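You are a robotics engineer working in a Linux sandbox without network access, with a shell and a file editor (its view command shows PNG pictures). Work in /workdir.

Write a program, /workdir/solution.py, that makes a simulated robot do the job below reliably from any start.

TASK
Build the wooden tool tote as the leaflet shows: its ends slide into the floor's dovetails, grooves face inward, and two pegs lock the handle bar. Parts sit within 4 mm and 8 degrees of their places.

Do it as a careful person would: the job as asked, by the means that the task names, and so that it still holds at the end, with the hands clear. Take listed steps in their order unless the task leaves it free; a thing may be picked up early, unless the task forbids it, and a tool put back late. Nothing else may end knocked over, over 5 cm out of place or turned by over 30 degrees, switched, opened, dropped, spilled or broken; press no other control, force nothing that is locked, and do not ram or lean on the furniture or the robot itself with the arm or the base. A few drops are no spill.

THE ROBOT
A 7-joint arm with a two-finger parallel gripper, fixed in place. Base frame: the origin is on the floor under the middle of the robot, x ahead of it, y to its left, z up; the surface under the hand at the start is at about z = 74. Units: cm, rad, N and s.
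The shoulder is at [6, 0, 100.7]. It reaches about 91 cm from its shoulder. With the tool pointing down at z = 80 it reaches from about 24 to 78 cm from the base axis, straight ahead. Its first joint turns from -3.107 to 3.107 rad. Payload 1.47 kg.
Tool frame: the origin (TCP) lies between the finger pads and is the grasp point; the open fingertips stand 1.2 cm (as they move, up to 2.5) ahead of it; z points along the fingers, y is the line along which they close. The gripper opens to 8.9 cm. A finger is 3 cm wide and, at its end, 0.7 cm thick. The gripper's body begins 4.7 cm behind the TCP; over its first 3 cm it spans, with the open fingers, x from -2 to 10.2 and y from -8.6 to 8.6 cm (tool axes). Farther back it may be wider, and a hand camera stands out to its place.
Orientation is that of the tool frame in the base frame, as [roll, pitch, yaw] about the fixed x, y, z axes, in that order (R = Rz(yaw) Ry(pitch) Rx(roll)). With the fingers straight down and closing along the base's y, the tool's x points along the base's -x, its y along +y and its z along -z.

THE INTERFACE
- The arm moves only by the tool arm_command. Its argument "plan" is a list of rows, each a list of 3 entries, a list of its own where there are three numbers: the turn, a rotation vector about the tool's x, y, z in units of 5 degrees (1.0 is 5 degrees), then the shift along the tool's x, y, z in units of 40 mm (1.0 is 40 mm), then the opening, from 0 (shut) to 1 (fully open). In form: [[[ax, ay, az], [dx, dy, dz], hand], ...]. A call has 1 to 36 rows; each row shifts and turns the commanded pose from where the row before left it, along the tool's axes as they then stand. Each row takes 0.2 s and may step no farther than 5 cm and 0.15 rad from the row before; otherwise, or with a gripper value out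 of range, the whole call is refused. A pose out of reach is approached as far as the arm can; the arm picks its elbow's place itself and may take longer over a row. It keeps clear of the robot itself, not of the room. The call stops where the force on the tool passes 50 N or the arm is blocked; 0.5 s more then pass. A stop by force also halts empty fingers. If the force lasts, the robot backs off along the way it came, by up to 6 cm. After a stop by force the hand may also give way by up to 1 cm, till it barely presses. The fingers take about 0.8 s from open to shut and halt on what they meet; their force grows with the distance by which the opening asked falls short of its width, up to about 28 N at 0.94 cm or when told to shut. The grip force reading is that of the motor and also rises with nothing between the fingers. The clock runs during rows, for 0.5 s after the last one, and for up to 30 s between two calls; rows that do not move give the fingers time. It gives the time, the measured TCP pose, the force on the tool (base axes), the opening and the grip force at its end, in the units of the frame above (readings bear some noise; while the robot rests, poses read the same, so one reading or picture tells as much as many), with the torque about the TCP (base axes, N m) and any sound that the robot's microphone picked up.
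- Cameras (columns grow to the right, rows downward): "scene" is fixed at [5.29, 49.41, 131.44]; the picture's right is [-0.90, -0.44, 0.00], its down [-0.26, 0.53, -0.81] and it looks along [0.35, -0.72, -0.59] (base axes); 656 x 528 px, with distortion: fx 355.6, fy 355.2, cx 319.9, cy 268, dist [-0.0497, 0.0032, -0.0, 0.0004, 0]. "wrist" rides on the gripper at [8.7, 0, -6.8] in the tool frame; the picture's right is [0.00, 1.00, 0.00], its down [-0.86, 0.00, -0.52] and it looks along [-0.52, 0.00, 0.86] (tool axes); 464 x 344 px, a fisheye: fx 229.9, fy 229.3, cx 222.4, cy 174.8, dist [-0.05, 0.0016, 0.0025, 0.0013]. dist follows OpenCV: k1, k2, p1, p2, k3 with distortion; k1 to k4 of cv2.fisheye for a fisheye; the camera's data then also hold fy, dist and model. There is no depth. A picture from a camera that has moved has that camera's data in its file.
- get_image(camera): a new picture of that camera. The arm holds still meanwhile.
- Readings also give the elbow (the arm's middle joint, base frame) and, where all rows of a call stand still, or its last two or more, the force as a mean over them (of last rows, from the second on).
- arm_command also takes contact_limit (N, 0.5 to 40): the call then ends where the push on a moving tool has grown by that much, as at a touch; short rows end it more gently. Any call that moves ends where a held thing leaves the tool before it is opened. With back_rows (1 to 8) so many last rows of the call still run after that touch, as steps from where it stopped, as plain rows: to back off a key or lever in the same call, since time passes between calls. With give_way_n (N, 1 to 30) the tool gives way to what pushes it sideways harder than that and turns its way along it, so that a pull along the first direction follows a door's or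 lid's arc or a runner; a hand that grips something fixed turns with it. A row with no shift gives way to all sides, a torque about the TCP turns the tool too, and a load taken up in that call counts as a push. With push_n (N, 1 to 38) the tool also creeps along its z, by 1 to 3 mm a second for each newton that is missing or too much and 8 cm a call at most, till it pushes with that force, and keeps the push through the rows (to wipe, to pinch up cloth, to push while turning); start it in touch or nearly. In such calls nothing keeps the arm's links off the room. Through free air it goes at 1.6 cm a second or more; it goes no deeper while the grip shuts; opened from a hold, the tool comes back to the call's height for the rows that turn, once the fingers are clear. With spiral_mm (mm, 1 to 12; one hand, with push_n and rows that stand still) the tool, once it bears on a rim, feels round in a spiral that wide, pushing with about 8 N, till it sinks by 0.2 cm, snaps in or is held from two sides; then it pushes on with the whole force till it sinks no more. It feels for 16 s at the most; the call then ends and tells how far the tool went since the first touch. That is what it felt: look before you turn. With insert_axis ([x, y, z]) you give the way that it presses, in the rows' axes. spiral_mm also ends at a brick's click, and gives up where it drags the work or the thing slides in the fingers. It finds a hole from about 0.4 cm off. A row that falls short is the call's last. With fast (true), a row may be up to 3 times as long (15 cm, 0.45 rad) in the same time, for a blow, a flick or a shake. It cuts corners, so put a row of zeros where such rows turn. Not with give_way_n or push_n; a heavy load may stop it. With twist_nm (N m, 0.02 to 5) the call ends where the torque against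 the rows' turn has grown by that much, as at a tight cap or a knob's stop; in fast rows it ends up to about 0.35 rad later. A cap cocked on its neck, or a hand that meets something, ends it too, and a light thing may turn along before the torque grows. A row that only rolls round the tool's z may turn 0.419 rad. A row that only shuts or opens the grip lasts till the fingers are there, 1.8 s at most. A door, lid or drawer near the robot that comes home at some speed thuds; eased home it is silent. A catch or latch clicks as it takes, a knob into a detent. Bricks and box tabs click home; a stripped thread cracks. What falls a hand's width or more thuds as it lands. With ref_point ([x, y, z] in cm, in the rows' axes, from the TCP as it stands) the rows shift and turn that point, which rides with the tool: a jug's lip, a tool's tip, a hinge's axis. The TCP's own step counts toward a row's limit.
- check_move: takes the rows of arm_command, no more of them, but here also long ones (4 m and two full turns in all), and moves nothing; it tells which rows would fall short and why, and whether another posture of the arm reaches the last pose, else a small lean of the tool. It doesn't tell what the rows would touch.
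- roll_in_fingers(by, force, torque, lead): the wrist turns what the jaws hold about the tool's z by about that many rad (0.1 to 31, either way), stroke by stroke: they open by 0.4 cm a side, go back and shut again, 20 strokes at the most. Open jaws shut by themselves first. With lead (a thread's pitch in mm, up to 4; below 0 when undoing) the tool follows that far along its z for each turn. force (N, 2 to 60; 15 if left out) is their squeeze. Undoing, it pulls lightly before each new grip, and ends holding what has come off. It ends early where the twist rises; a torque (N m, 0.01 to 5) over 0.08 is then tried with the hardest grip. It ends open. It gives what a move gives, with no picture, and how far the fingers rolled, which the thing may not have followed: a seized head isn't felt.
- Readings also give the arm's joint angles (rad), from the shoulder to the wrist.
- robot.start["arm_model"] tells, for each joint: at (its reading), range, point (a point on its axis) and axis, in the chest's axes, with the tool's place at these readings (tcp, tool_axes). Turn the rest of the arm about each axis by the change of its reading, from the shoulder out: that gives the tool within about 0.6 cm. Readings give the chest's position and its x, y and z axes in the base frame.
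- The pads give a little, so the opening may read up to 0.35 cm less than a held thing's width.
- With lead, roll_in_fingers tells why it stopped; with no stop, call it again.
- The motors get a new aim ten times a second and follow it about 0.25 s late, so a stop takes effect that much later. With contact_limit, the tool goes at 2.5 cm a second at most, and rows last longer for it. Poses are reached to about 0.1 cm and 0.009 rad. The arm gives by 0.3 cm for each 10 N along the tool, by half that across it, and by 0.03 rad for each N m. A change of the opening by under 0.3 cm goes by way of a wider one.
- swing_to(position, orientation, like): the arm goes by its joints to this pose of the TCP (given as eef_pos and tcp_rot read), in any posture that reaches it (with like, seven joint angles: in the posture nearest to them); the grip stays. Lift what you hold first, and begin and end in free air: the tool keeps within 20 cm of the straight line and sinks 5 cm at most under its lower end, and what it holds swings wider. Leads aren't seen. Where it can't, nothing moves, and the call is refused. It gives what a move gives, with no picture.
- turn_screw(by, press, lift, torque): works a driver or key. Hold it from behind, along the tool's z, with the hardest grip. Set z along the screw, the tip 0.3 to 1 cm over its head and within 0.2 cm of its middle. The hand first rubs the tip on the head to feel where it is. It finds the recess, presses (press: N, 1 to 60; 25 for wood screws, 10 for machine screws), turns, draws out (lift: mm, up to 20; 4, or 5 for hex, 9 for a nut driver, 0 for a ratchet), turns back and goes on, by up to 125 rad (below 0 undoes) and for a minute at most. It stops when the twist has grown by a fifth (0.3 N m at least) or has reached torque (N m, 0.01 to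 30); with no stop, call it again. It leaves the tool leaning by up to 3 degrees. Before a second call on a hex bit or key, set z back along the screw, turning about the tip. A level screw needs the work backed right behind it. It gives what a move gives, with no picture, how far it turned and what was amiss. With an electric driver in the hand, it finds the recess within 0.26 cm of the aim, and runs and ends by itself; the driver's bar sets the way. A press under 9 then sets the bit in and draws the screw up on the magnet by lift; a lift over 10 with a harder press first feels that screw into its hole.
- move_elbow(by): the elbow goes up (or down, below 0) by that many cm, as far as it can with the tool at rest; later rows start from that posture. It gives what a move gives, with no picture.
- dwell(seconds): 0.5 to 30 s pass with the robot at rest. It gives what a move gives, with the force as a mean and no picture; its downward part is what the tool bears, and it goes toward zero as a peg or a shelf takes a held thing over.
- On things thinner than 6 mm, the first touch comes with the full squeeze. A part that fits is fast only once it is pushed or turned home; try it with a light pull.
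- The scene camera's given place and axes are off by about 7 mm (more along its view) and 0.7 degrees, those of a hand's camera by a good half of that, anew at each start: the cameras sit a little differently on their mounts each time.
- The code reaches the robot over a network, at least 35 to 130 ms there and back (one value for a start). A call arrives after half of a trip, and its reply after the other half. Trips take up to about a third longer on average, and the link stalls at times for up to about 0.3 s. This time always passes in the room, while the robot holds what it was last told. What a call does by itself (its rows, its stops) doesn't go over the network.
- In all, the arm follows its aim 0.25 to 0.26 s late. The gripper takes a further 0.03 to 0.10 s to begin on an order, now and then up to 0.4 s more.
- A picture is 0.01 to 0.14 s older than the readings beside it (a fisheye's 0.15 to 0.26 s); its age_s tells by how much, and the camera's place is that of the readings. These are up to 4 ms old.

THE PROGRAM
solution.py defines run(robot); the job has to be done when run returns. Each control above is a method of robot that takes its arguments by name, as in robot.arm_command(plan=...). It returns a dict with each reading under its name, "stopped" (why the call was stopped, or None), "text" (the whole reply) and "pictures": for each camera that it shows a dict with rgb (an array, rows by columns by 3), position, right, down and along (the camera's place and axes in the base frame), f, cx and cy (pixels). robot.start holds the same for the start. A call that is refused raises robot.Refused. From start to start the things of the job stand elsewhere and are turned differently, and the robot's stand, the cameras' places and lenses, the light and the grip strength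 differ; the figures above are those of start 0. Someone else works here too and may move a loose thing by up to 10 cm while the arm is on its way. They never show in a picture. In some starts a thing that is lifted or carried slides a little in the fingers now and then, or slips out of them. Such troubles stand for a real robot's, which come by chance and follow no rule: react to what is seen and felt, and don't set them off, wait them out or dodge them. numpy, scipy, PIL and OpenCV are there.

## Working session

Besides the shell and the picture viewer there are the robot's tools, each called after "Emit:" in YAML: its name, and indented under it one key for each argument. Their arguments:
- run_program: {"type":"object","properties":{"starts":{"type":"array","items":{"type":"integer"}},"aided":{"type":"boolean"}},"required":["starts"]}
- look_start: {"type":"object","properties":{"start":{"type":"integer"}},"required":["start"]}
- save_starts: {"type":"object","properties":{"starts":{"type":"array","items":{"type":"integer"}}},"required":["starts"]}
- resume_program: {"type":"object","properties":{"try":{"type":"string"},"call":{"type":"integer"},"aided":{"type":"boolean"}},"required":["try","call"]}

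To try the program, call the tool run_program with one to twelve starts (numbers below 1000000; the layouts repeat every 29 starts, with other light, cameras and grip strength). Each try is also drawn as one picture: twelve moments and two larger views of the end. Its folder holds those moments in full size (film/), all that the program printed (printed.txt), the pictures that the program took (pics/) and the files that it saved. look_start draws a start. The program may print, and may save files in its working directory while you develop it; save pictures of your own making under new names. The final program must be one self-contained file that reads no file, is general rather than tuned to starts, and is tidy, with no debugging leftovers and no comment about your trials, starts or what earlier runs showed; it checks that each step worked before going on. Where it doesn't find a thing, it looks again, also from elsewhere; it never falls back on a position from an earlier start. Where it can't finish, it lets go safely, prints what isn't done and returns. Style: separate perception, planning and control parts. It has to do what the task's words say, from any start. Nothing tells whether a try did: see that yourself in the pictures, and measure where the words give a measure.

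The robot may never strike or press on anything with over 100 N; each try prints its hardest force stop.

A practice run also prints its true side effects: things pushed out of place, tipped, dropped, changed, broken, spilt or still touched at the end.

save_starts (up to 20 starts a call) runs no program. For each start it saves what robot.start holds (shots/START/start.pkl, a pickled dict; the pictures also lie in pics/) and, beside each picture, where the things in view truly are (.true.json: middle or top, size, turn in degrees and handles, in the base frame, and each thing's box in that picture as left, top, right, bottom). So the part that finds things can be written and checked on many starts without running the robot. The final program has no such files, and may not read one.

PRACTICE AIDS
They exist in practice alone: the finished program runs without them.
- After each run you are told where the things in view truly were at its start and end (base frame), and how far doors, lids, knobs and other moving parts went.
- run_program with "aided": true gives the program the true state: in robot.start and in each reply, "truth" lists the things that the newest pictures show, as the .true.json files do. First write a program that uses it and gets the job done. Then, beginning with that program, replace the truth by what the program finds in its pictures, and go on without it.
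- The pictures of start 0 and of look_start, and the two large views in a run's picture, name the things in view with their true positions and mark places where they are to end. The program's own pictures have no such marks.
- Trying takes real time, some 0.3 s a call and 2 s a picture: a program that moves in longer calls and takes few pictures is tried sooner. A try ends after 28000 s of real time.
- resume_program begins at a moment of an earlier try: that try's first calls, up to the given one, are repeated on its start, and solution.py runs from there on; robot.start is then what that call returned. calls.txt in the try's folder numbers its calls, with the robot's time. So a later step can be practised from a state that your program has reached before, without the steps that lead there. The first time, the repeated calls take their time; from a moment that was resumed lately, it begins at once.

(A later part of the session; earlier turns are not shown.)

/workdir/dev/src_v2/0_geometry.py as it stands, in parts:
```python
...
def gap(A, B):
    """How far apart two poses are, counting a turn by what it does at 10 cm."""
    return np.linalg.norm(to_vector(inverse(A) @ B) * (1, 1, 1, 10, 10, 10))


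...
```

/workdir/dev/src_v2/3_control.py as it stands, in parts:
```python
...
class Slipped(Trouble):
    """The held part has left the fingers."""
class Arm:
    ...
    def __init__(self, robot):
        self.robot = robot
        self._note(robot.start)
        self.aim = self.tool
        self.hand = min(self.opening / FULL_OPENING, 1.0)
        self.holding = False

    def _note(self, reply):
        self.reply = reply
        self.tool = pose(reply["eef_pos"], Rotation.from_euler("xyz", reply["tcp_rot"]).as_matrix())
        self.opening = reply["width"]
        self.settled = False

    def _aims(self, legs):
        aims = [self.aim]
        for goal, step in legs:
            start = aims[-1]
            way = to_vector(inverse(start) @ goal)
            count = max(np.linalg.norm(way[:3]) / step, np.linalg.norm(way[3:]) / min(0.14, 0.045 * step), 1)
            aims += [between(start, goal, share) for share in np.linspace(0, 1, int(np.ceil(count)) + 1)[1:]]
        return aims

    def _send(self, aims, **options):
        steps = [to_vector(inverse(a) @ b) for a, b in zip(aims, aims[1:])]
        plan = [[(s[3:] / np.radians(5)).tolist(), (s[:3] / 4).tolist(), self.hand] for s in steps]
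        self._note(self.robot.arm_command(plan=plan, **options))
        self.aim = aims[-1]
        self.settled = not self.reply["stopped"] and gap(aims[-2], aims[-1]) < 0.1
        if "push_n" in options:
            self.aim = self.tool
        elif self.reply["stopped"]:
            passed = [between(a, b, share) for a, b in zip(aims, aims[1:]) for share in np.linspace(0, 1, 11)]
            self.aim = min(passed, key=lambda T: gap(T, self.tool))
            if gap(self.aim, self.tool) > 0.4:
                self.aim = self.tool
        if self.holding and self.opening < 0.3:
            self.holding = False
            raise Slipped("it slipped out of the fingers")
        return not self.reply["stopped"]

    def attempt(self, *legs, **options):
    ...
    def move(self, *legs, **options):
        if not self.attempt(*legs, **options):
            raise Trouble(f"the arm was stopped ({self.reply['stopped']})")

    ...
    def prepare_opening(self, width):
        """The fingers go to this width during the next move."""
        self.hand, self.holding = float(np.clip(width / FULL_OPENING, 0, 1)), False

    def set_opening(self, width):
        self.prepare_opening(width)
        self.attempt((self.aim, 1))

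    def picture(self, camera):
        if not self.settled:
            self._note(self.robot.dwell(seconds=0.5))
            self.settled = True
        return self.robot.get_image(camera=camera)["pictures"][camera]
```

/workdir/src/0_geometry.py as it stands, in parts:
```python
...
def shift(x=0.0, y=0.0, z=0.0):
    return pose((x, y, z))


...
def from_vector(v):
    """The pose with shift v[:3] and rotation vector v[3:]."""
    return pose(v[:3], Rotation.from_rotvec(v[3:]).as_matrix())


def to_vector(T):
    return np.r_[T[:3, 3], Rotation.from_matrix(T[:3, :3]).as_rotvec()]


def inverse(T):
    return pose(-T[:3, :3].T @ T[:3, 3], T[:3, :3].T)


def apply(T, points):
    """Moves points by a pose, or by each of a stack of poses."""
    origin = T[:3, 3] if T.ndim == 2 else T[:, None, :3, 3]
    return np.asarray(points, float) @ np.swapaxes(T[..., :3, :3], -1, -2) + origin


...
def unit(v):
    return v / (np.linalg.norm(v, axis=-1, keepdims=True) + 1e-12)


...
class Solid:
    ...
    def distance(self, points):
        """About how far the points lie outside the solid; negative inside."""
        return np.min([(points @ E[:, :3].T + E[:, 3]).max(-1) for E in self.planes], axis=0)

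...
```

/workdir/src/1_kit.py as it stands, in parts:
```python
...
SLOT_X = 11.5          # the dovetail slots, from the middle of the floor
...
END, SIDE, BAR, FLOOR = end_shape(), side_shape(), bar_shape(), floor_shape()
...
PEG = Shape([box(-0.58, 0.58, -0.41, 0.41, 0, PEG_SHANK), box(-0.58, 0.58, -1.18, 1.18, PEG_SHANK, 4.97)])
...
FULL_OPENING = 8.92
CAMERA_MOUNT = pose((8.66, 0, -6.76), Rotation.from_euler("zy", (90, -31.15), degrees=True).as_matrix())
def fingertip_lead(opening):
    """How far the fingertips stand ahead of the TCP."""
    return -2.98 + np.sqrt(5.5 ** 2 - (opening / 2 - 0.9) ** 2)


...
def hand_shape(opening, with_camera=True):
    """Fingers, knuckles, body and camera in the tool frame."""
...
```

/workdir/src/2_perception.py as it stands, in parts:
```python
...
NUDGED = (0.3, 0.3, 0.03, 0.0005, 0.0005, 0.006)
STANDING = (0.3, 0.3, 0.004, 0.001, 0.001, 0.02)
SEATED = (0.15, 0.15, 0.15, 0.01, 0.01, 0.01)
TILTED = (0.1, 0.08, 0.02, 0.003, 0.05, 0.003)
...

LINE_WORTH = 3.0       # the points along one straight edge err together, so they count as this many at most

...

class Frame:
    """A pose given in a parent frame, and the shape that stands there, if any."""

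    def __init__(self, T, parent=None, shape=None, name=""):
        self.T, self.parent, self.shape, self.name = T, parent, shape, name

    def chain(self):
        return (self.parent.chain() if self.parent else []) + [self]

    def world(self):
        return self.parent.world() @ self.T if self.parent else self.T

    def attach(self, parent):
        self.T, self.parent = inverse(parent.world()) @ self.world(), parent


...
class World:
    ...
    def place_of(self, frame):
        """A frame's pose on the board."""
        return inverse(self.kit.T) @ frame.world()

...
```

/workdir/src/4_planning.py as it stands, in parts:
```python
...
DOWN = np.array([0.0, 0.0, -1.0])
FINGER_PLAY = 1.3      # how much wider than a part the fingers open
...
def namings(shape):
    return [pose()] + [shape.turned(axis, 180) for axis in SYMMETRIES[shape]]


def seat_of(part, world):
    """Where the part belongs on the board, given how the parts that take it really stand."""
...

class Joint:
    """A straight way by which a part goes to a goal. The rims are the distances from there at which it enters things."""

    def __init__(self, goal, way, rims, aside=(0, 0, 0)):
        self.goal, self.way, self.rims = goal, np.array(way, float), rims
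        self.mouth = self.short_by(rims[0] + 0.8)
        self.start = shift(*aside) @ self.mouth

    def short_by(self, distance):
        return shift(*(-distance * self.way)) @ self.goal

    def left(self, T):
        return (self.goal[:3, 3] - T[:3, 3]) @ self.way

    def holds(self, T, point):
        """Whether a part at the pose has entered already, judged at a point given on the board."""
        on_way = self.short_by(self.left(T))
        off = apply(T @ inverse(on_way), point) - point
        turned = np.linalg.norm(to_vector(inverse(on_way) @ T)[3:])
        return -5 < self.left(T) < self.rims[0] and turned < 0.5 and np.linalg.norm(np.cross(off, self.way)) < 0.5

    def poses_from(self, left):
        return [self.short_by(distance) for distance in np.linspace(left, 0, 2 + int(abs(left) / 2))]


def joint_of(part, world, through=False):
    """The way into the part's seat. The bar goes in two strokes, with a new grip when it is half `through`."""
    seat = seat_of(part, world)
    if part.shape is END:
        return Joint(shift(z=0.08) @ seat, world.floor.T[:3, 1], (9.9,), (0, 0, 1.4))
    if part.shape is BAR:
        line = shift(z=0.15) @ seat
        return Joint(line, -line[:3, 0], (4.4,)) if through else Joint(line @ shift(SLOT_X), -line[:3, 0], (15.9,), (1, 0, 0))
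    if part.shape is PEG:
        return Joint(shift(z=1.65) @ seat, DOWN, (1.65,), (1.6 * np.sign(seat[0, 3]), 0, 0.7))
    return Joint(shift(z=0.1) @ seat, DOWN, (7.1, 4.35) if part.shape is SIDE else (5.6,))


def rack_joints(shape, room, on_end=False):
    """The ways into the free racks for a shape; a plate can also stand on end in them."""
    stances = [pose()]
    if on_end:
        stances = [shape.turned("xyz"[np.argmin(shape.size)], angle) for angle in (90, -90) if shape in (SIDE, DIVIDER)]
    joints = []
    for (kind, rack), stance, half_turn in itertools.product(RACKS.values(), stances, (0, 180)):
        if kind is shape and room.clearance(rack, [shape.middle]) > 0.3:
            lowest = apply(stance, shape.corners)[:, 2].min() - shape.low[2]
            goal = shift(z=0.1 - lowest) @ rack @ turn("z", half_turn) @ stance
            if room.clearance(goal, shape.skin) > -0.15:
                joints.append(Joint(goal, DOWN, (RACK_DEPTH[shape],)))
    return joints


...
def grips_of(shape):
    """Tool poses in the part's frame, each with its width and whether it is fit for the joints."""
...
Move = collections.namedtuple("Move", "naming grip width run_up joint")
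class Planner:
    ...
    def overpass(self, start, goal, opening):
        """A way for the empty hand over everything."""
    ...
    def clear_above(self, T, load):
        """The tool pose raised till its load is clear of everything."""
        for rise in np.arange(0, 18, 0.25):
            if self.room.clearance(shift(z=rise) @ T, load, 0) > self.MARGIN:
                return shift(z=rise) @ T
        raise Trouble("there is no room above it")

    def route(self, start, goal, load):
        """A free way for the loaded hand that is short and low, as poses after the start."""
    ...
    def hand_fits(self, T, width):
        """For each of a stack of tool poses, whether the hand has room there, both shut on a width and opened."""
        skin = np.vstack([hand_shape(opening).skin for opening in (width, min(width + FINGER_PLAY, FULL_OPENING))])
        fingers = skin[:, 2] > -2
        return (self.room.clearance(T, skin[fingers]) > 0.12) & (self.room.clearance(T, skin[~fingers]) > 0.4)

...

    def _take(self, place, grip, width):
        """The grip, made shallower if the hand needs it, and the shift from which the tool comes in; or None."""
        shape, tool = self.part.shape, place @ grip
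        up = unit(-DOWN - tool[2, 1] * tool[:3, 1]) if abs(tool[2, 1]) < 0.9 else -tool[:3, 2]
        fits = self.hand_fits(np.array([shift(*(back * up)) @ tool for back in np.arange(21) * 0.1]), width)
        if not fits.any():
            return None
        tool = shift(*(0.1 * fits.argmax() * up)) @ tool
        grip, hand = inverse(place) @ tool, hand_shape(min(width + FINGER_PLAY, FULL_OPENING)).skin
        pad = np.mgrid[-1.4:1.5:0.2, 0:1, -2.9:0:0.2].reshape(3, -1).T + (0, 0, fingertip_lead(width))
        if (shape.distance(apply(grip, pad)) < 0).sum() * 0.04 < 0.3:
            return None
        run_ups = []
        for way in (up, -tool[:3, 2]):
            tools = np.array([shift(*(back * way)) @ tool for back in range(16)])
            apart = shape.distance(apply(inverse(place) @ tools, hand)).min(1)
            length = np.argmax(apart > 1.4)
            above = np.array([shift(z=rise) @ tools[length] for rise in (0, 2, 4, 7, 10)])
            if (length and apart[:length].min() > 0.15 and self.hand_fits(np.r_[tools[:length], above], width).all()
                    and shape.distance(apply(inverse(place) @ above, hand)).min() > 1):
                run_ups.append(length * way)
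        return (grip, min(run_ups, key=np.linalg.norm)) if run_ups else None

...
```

View /workdir/start0/pics/000_scene.png

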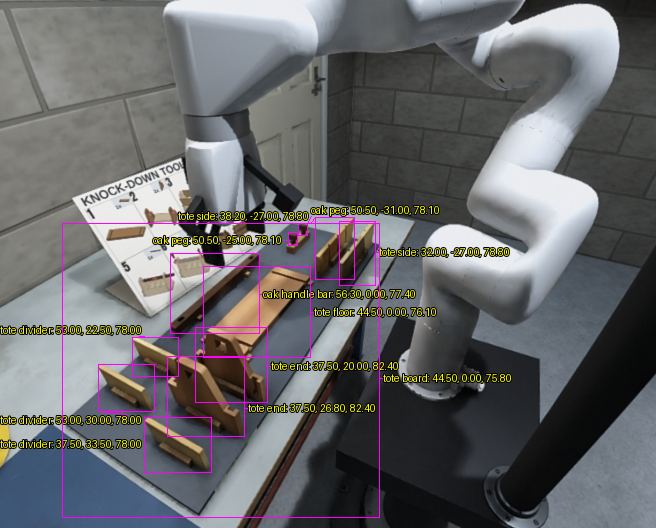

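```bash
cd /workdir; grep -a "^\*\* check" runs/015_start6/out.txt | cut -c1-700; grep -a "^\*\* drop" runs/015_start6/out.txt | cut -c1-420; cat dev/t_search.py; cat dev/layouts.txt | cut -c1-150 | head -32
```

```text
** check {'stopped': None, 'text': 'every row is in reach', 'every row is in reach': '', 'truth': [{'name': 'tote end', 'centre': [37.5, 20.0, 82.4], 'size': [1.2, 13.8, 14.5], 'yaw': -90.0, 'tilt': 0, 'foot_top_z': [75.2, 89.7]}, {'name': 'tote side', 'centre': [32.0, -27.0, 78.8], 'size': [22.9, 1.0, 7.2], 'yaw': -90.0, 'tilt': 0, 'foot_top_z': [75.2, 82.4]}, {'name': 'oak peg', 'centre': [50.5, -25.0, 78.1], 'size': [1.2, 2.4, 5.0], 'yaw': -90.0, 'tilt': 0, 'foot_top_z': [75.6, 80.6]}, {'name': 'tote end', 'centre': [37.5, 26.8, 82.4], 'size': [1.2, 13.8, 14.5], 'yaw': 90.0, 'tilt': 0, 'foot_top_z': [75.2, 89.7]}, {'name': 'tote side', 'centre': [38.2, -27.0, 78.8], 'size': [22.9, 1.0, 7.
** check {'stopped': None, 'text': 'would fall short: row 3, 4, 5 (row 3: joint 2, 7 at its end (1 is at the shoulder); short by 0.1 cm and 0.367 rad; another posture of the arm reaches the last pose)', 'would fall short': 'row 3, 4, 5 (row 3: joint 2, 7 at its end (1 is at the shoulder); short by 0.1 cm and 0.367 rad; another posture of the arm reaches the last pose)', 'truth': [{'name': 'tote end', 'centre': [37.5, 20.0, 82.4], 'size': [1.2, 13.8, 14.5], 'yaw': -90.0, 'tilt': 0, 'foot_top_z': [75.2, 89.7]}, {'name': 'tote side', 'centre': [32.0, -27.0, 78.8], 'size': [22.9, 1.0, 7.2], 'yaw': -90.0, 'tilt': 0, 'foot_top_z': [75.2, 82.4]}, {'name': 'oak peg', 'centre': [50.5, -25.0, 78.1], '
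** drop first peg 27 [{'name': 'oak peg', 'centre': [46.4, -21.9, 77.7], 'size': [1.2, 2.4, 5.0], 'yaw': -88.0, 'tilt': 0, 'foot_top_z': [75.2, 80.2]}, {'name': 'oak peg', 'centre': [50.5, -31.0, 78.1], 'size': [1.2, 2.4, 5.0], 'yaw': -90.0, 'tilt': 0, 'foot_top_z': [75.6, 80.6]}]
** drop first divider 34 [{'name': 'tote divider', 'centre': [37.5, 33.5, 78.0], 'size': [0.8, 10.9, 5.7], 'yaw': -90.0, 'tilt': 0, 'foot_top_z': [75.2, 80.9]}, {'name': 'tote divider', 'centre': [52.5, 17.4, 78.0], 'size': [0.8, 10.9, 5.7], 'yaw': -90.0, 'tilt': 0, 'foot_top_z': [75.2, 80.9]}, {'name': 'tote divider', 'centre': [53.0, 30.0, 78.0], 'size': [0.8, 10.9, 5.7], 'yaw': -90.0, 'tilt': 0, 'foot_top_z': [75.
** drop first side 41 [{'name': 'tote side', 'centre': [32.0, -27.0, 78.8], 'size': [22.9, 1.0, 7.2], 'yaw': -90.0, 'tilt': 0, 'foot_top_z': [75.2, 82.4]}, {'name': 'tote side', 'centre': [41.1, -12.3, 80.6], 'size': [22.9, 1.0, 7.2], 'yaw': 90.0, 'tilt': 0, 'foot_top_z': [77.0, 84.2]}]
** drop handle bar 48 [{'name': 'oak handle bar', 'centre': [45.0, -0.1, 78.0], 'size': [30.6, 2.0, 2.0], 'yaw': -90.0, 'tilt': 0, 'foot_top_z': [77.0, 79.0]}]
** drop first end 55 [{'name': 'tote end', 'centre': [35.2, 9.3, 76.8], 'size': [1.2, 13.8, 14.5], 'yaw': 0.0, 'tilt': 90, 'foot_top_z': [75.0, 78.7]}, {'name': 'tote end', 'centre': [37.5, 26.8, 82.4], 'size': [1.2, 13.8, 14.5], 'yaw': 90.0, 'tilt': 0, 'foot_top_z': [75.2, 89.7]}]
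from lib import *
import sys
L=load(15); got={}; ims=[]
for i,name in ((27,'first peg'),(34,'first divider'),(41,'first side'),(48,'handle bar'),(55,'first end')):
    w,V=at_fit(L,i)
    for n,T in got.items(): w.parts[n].T=T; w.parts[n].parent=w.kit; w.missing.discard(w.parts[n])
    p=w.parts[name]; t=time.time(); T0=p.T@turn('z',float(sys.argv[1]))
    S=Search(w,p,V,[between(RACKS[name][1],T0,s) for s in np.linspace(0.5,1.3,9)]); t1=time.time(); ok=S.run([]); got[name]=p.T
    s=w.fit(V,{p:ANYHOW},[p],(2,))[p]
    print(name,ok,apply(p.world(),p.shape.middle),p.T[2,:3],'%.0f %.2f %.0f'%(heading(p.world()),*s),'%.1f %.1f'%(t1-t,time.time()-t1), S._scores(p.T[None]), S.room.clearance(p.T,p.shape.skin))
    ims.append(overlay(w,V[0],1,[p]))
    if name=='handle bar': E=S.clues[0].edges.max(0)
ims.append(np.dstack([np.clip((E.T[::-1]+.2)*250,0,255).astype(np.uint8)]*3)[:,50:514])
grid(ims,3)
START 0 floor [44.5, 0.0, 76.1] -90.0 [75.2, 77.0] shoulder in kit [ -0.  -38.5] eef [35.98, 14.59, 104.19] [3.142, 0.0, -3.141] chest [-0.0, 0.02, 10
    oak handle bar     0.0   11.8   2.2 yaw    0.0 [30.6, 2.0, 2.0] 0
    oak peg           25.0    6.0   2.9 yaw    0.0 [1.2, 2.4, 5.0] 0
    oak peg           31.0    6.0   2.9 yaw    0.0 [1.2, 2.4, 5.0] 0
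    tote board         0.0    0.0   0.6 yaw    0.0 [78.0, 30.0, 3.6] 0
    tote divider     -33.5   -7.0   2.8 yaw    0.0 [0.8, 10.9, 5.7] 0
    tote divider     -22.5    8.5   2.8 yaw    0.0 [0.8, 10.9, 5.7] 0
    tote divider     -30.0    8.5   2.8 yaw    0.0 [0.8, 10.9, 5.7] 0
    tote end         -20.0   -7.0   7.2 yaw    0.0 [1.2, 13.8, 14.5] 0
    tote end         -26.8   -7.0   7.2 yaw -180.0 [1.2, 13.8, 14.5] 0
    tote side         27.0  -12.5   3.6 yaw    0.0 [22.9, 1.0, 7.2] 0
    tote side         27.0   -6.3   3.6 yaw -180.0 [22.9, 1.0, 7.2] 0
START 1 floor [42.1, 35.0, 76.1] -45.0 [75.2, 77.0] shoulder in kit [ -0.8 -50.3] eef [8.94, 41.11, 105.61] [3.142, 0.0, -3.142] chest [-0.01, -0.01, 
    oak handle bar     0.0   11.7   2.2 yaw    0.0 [30.6, 2.0, 2.0] 0
    oak peg           25.0    6.0   2.9 yaw    0.0 [1.2, 2.4, 5.0] 0
    oak peg           31.0    5.9   2.9 yaw    0.0 [1.2, 2.4, 5.0] 0
    tote divider     -33.5   -7.1   2.8 yaw    0.0 [0.8, 10.9, 5.7] 0
    tote divider     -22.5    8.5   2.8 yaw    0.0 [0.8, 10.9, 5.7] 0
    tote divider     -30.0    8.5   2.8 yaw    0.0 [0.8, 10.9, 5.7] 0
    tote end         -20.0   -7.0   7.2 yaw    0.0 [1.2, 13.8, 14.5] 0
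    tote end         -26.8   -7.0   7.2 yaw -180.0 [1.2, 13.8, 14.5] 0
    tote side         26.9  -12.5   3.6 yaw    0.0 [22.9, 1.0, 7.2] 0
    tote side         26.9   -6.3   3.6 yaw -180.0 [22.9, 1.0, 7.2] 0
START 2 floor [38.5, 38.5, 76.1] -45.0 [75.2, 77.0] shoulder in kit [  4.2 -50.2] eef [44.14, 30.05, 104.61] [-3.141, 0.0, 3.141] chest [0.0, -0.01, 1
    oak handle bar     0.0   11.9   2.2 yaw    0.0 [30.6, 2.0, 2.0] 0
    oak peg           25.0    6.1   2.9 yaw    0.0 [1.2, 2.4, 5.0] 0
    oak peg           31.0    6.1   2.9 yaw    0.0 [1.2, 2.4, 5.0] 0
    tote board         0.0    0.0   0.6 yaw    0.0 [78.0, 30.0, 3.6] 0
    tote divider     -33.5   -6.9   2.8 yaw    0.0 [0.8, 10.9, 5.7] 0
    tote divider     -22.6    8.6   2.8 yaw    0.0 [0.8, 10.9, 5.7] 0
    tote divider     -30.1    8.6   2.8 yaw    0.0 [0.8, 10.9, 5.7] 0
    tote end         -20.0   -7.0   7.2 yaw    0.0 [1.2, 13.8, 14.5] 0
```

```bash
cd /workdir; python3 - <<'EOF'
import re
p='src/3_control.py'; s=open(p).read()
s=s.replace('''        self.robot = robot
        self._note(robot.start)
        self.aim = self.tool
        self.hand = min(self.opening / FULL_OPENING, 1.0)
        self.holding = False
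''','''        self.robot = robot
        self._note(robot.start)
        self.aim = self.tool
        self.trail = collections.deque([self.aim], maxlen=10)
        self.hand = min(self.opening / FULL_OPENING, 1.0)
        self.held_width = 0.0
''')
s=s.replace('''    def _aims(self, legs):''','''    def _check_grip(self):
        if self.opening < self.held_width - 0.45:
            self.held_width = 0.0
            raise Slipped("it slipped in the fingers")

    def _aims(self, legs):''')
s=s.replace('''    def _send(self, aims, **options):
        steps = [to_vector(inverse(a) @ b) for a, b in zip(aims, aims[1:])]
        plan = [[(s[3:] / np.radians(5)).tolist(), (s[:3] / 4).tolist(), self.hand] for s in steps]
        self._note(self.robot.arm_command(plan=plan, **options))
''','''    def _rows(self, aims):
        steps = [to_vector(inverse(a) @ b) for a, b in zip(aims, aims[1:])]
        return [[(s[3:] / np.radians(5)).tolist(), (s[:3] / 4).tolist(), self.hand] for s in steps]

    def _send(self, aims, **options):
        self._note(self.robot.arm_command(plan=self._rows(aims), **options))
''')
s=s.replace('''        if self.holding and self.opening < 0.3:
            self.holding = False
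            raise Slipped("it slipped out of the fingers")
        return not self.reply["stopped"]
''','''        self.trail.extend(aims[:np.argmin([gap(T, self.aim) for T in aims]) + 1])
        self._check_grip()
        return not self.reply["stopped"]

    def reaches(self, goals):
        """Whether the arm could go through the poses from where it is."""
        aims = [self.aim] + [T for T, after in zip(goals, goals[1:]) if gap(T, after) > 0.01] + goals[-1:]
        try:
            return "fall short" not in self.robot.check_move(plan=self._rows(aims))["text"]
        except self.robot.Refused:
            return False
''')
s=s.replace('''        self.hand, self.holding = float(np.clip(width / FULL_OPENING, 0, 1)), False
''','''        self.hand, self.held_width = float(np.clip(width / FULL_OPENING, 0, 1)), 0.0
''')
s=s.replace('''    def picture(self, camera):
        if not self.settled:
            self._note(self.robot.dwell(seconds=0.5))
            self.settled = True
''','''    def grip(self, width):
        """Shuts the fingers; tells whether they hold something of about this width."""
        self.set_opening(0)
        self.held_width = self.opening if abs(self.opening - width) < 0.3 + 0.12 * width else 0.0
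        return self.held_width > 0

    def picture(self, camera):
        if not self.settled:
            self._note(self.robot.dwell(seconds=0.5))
            self.settled = True
            self._check_grip()
''')
open(p,'w').write(s)

p='src/4_planning.py'; s=open(p).read()
a=s.index('class Joint:'); b=s.index('def rack_joints')
s=s[:a]+'''class Joint:
    """A straight way by which a part goes to a goal.

    The rims are the distances from the goal at which the part enters something. The gate is the point
    where it first does so, and the part comes to the way's mouth from `aside`.
    """

    def __init__(self, goal, way, rims, gate=None, aside=(0, 0, 0)):
        self.goal, self.way, self.rims = goal, np.array(way, float), rims
        self.mouth = self.short_by(rims[0] + 0.8)
        self.gate = self.mouth[:3, 3] if gate is None else gate
        self.start = shift(*aside) @ self.mouth

    def short_by(self, distance):
        return shift(*(-distance * self.way)) @ self.goal

    def left(self, T):
        return (self.goal[:3, 3] - T[:3, 3]) @ self.way

    def holds(self, T):
        """Whether a part at the pose has entered already."""
        on_way = self.short_by(self.left(T))
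        off = apply(T @ inverse(on_way), self.gate) - self.gate
        turned = np.linalg.norm(to_vector(inverse(on_way) @ T)[3:])
        return -5 < self.left(T) < self.rims[0] and turned < 0.5 and np.linalg.norm(np.cross(off, self.way)) < 0.6

    def poses_from(self, left):
        return np.array([self.short_by(distance) for distance in np.linspace(left, 0, 2 + int(abs(left) / 2))])


def joint_of(part, world, halfway=False):
    """The way into the part's seat. The bar needs a new grip `halfway`, where it balances in the first end."""
    seat = seat_of(part, world)
    if part.shape is END:
        way = world.floor.T[:3, 1]
        return Joint(shift(z=0.08) @ seat, way, (9.9,), seat[:3, 3] - 5 * way, (0, 0, 1.4))
    if part.shape is BAR:
        line = shift(z=0.15) @ seat
        goal, rims = (line @ shift(SLOT_X), (15.9,)) if halfway else (line, (27.4, 4.4))
        return Joint(goal, -line[:3, 0], rims, apply(line, (SLOT_X, 0, 0)), (1, 0, 0))
    if part.shape is PEG:
        return Joint(shift(z=1.65) @ seat, DOWN, (1.65,), aside=(1.6 * np.sign(seat[0, 3]), 0, 0.7))
    return Joint(shift(z=0.1) @ seat, DOWN, (7.1, 4.35) if part.shape is SIDE else (5.6,))


def blocks(other, part, joint, world):
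    """Whether another part lies in the way that a part takes into its joint."""
    way = np.r_[joint.poses_from(joint.left(joint.mouth)), [joint.start]]
    return other.shape.distance(apply(inverse(world.place_of(other)) @ way, part.shape.skin)).min() < 1.2


'''+s[b:]
a=s.index('    def _take(self'); 
s=s[:a]+'''    def run_up(self, place, grip, width):
        """The shift that takes the opened hand off the part to where it can rise freely; or None."""
        shape, tool = self.part.shape, place @ grip
        hand, shifts = hand_shape(min(width + FINGER_PLAY, FULL_OPENING)).skin, []
        for way in (upward(tool), -tool[:3, 2]):
            tools = np.array([shift(*(back * way)) @ tool for back in range(16)])
            apart = shape.distance(apply(inverse(place) @ tools, hand)).min(1)
            length = np.argmax(apart > 1.4)
            above = np.array([shift(z=rise) @ tools[length] for rise in (0, 2, 4, 7, 10)])
            if (length and apart[:length].min() > 0.15 and self.hand_fits(np.r_[tools[1:length], above], width).all()
                    and shape.distance(apply(inverse(place) @ above, hand)).min() > 1):
                shifts.append(length * way)
        return min(shifts, key=np.linalg.norm, default=None)

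    def _shallower(self, place, grip, width):
        """The grip, drawn back as far as the hand needs for room; None if the pads would then hold too little."""
        tool = place @ grip
        tools = np.array([shift(*(back * upward(tool))) @ tool for back in np.arange(21) * 0.1])
        fits = self.hand_fits(tools, width)
        grip = inverse(place) @ tools[fits.argmax()]
        pad = np.mgrid[-1.4:1.5:0.2, 0:1, -2.9:0:0.2].reshape(3, -1).T + (0, 0, fingertip_lead(width))
        held_area = (self.part.shape.distance(apply(grip, pad)) < 0).sum() * 0.04
        return grip if fits.any() and held_area > 0.3 else None

    def _options(self, joints, exact_only, entered):
        """Joints, namings and grips that have the fingers pointing no higher than level, each with a cost."""
        shape = self.part.shape
        for joint, naming, (grip, width, exact) in itertools.product(joints, namings(shape), grips_of(shape)):
            place = self.place @ naming
            tools = place @ grip, joint.goal @ grip
            if (exact or not exact_only) and max(T[2, 2] for T in tools) < 0.05 and (not entered or joint.holds(place)):
                lever = sum(np.linalg.norm((T[:3, :3] @ (apply(grip, (0, 0, 1.2)) - shape.middle))[:2])
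                            for T in (place, joint.goal))
                cost = sum(map(self._strain, tools)) + 0.02 * lever + 0.01 * gap(*tools)
                yield cost + 0.5 * (shape is BAR and not tip_in_view(grip)), joint, naming, grip, width

    def moves(self, joints, exact_only, entered=False):
        """The ways to take the part into one of the joints, the easiest first."""
        options = sorted(self._options(joints, exact_only, entered), key=lambda option: option[0])
        for _, joint, naming, grip, width in options[:600]:
            place = self.place @ naming
            way_in = joint.poses_from(joint.left(place if entered else joint.mouth))
            if not self.hand_fits(shift(z=0.5) @ way_in[-1:] @ grip, width).all():
                continue
            grip = self._shallower(place, grip, width)
            if grip is not None and self.hand_fits(way_in @ grip, width).all():
                run_ups = [self.run_up(T, grip, width) for T in (place, joint.goal)]
                if all(run_up is not None for run_up in run_ups):
                    yield Move(naming, grip, width, run_ups[0], joint)

    def outline(self, move, start, entered):
        """The main tool poses of a move, to try whether the arm reaches them; empty if there is no free way."""
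        tool = self.place @ move.naming @ move.grip
        try:
            way = self.overpass(start, shift(*move.run_up) @ tool, move.width) + [tool]
            if not entered:
                load = self.load(move.grip, move.width)
                way += self.route(self.clear_above(tool, load), move.joint.start @ move.grip, load)
        except Trouble:
            return []
        return way + [move.joint.goal @ move.grip]


def upward(tool):
    """The steepest direction in which the fingers can slide along the faces that they pinch."""
    return unit(-DOWN - tool[2, 1] * tool[:3, 1]) if abs(tool[2, 1]) < 0.9 else -tool[:3, 2]


def tip_in_view(grip):
    """Whether the wrist camera has the bar's leading tip before it, with this grip."""
    x, y, z = apply(inverse(grip @ CAMERA_MOUNT), (BAR.low[0] - 1.5, 0, 1))
    return np.hypot(x, y) < 0.85 * z and y > 0
'''
open(p,'w').write(s)

p='src/2_perception.py'; s=open(p).read()
s=s.replace('''STANDING = (0.3, 0.3, 0.004, 0.001, 0.001, 0.02)
''','')
s=s.replace('''LINE_WORTH = 3.0 ''','''LINE_WORTH = 3.0 ''')
s=s.replace('''class Frame:
    """A pose given''','''def resting(T):
    """How far a loose part at this pose on the board may be off. One that lies level only shifts and swivels."""
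    upright = np.abs(T[2, :3]) > 0.9999
    if not upright.any():
        return 0.3, 0.3, 0.3, 0.02, 0.02, 0.02
    return (*np.where(upright, 0.004, 0.3), *np.where(upright, 0.02, 0.001))


def levelled(T, shape):
    """The pose, turned about the shape's middle so that its steepest axis is vertical."""
    axis = T[:3, np.argmax(np.abs(T[2, :3]))]
    middle = apply(T, shape.middle)
    return shift(*middle) @ from_vector(np.r_[0, 0, 0, np.cross(axis, (0, 0, np.sign(axis[2])))]) @ shift(*-middle) @ T


class Frame:
    """A pose given''')
open(p,'w').write(s)
EOF
sed -n 1,22p src/2_perception.py; cat dev/t_coarse.py
```

```text
# ======================================================================================
# Perception
# ======================================================================================

# How far a frame may be off, as three shifts and three turns in its own axes.
ANYHOW = (0.7, 0.7, 0.7, 0.1, 0.1, 0.1)
NUDGED = (0.3, 0.3, 0.03, 0.0005, 0.0005, 0.006)
SEATED = (0.15, 0.15, 0.15, 0.01, 0.01, 0.01)
TILTED = (0.1, 0.08, 0.02, 0.003, 0.05, 0.003)
IN_STOPS = (0.04, 0.04, 0.004, 0.0005, 0.0005, 0.002)
IN_PLAY = (0.06, 0.06, 0.02, 0.003, 0.003, 0.002)
HELD_FAST = (0.03, 0.03, 0.02, 0.002, 0.002, 0.002)
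SLID = (0.2, 0.03, 0.6, 0.002, 0.06, 0.002)

LINE_WORTH = 3.0       # the points along one straight edge err together, so they count as this many at most


# The share of a body's edges that pictures confirm, and the amount confirmed less twice the amount denied.
Support = collections.namedtuple("Support", "share balance")


def resting(T):
from lib import *
for s in range(29):
    d=pickle.load(open(f'../shots/{s}/start.pkl','rb')); w=World()
    v=w.view(d['pictures']['scene'],tool_of(d),d['width']); t0=time.time()
    sc,T=w.guess_kit([v]); print(s,round(sc,2),to_vector(inverse(truth_kit(s))@T)[[0,1,5]],round(time.time()-t0,1))
```

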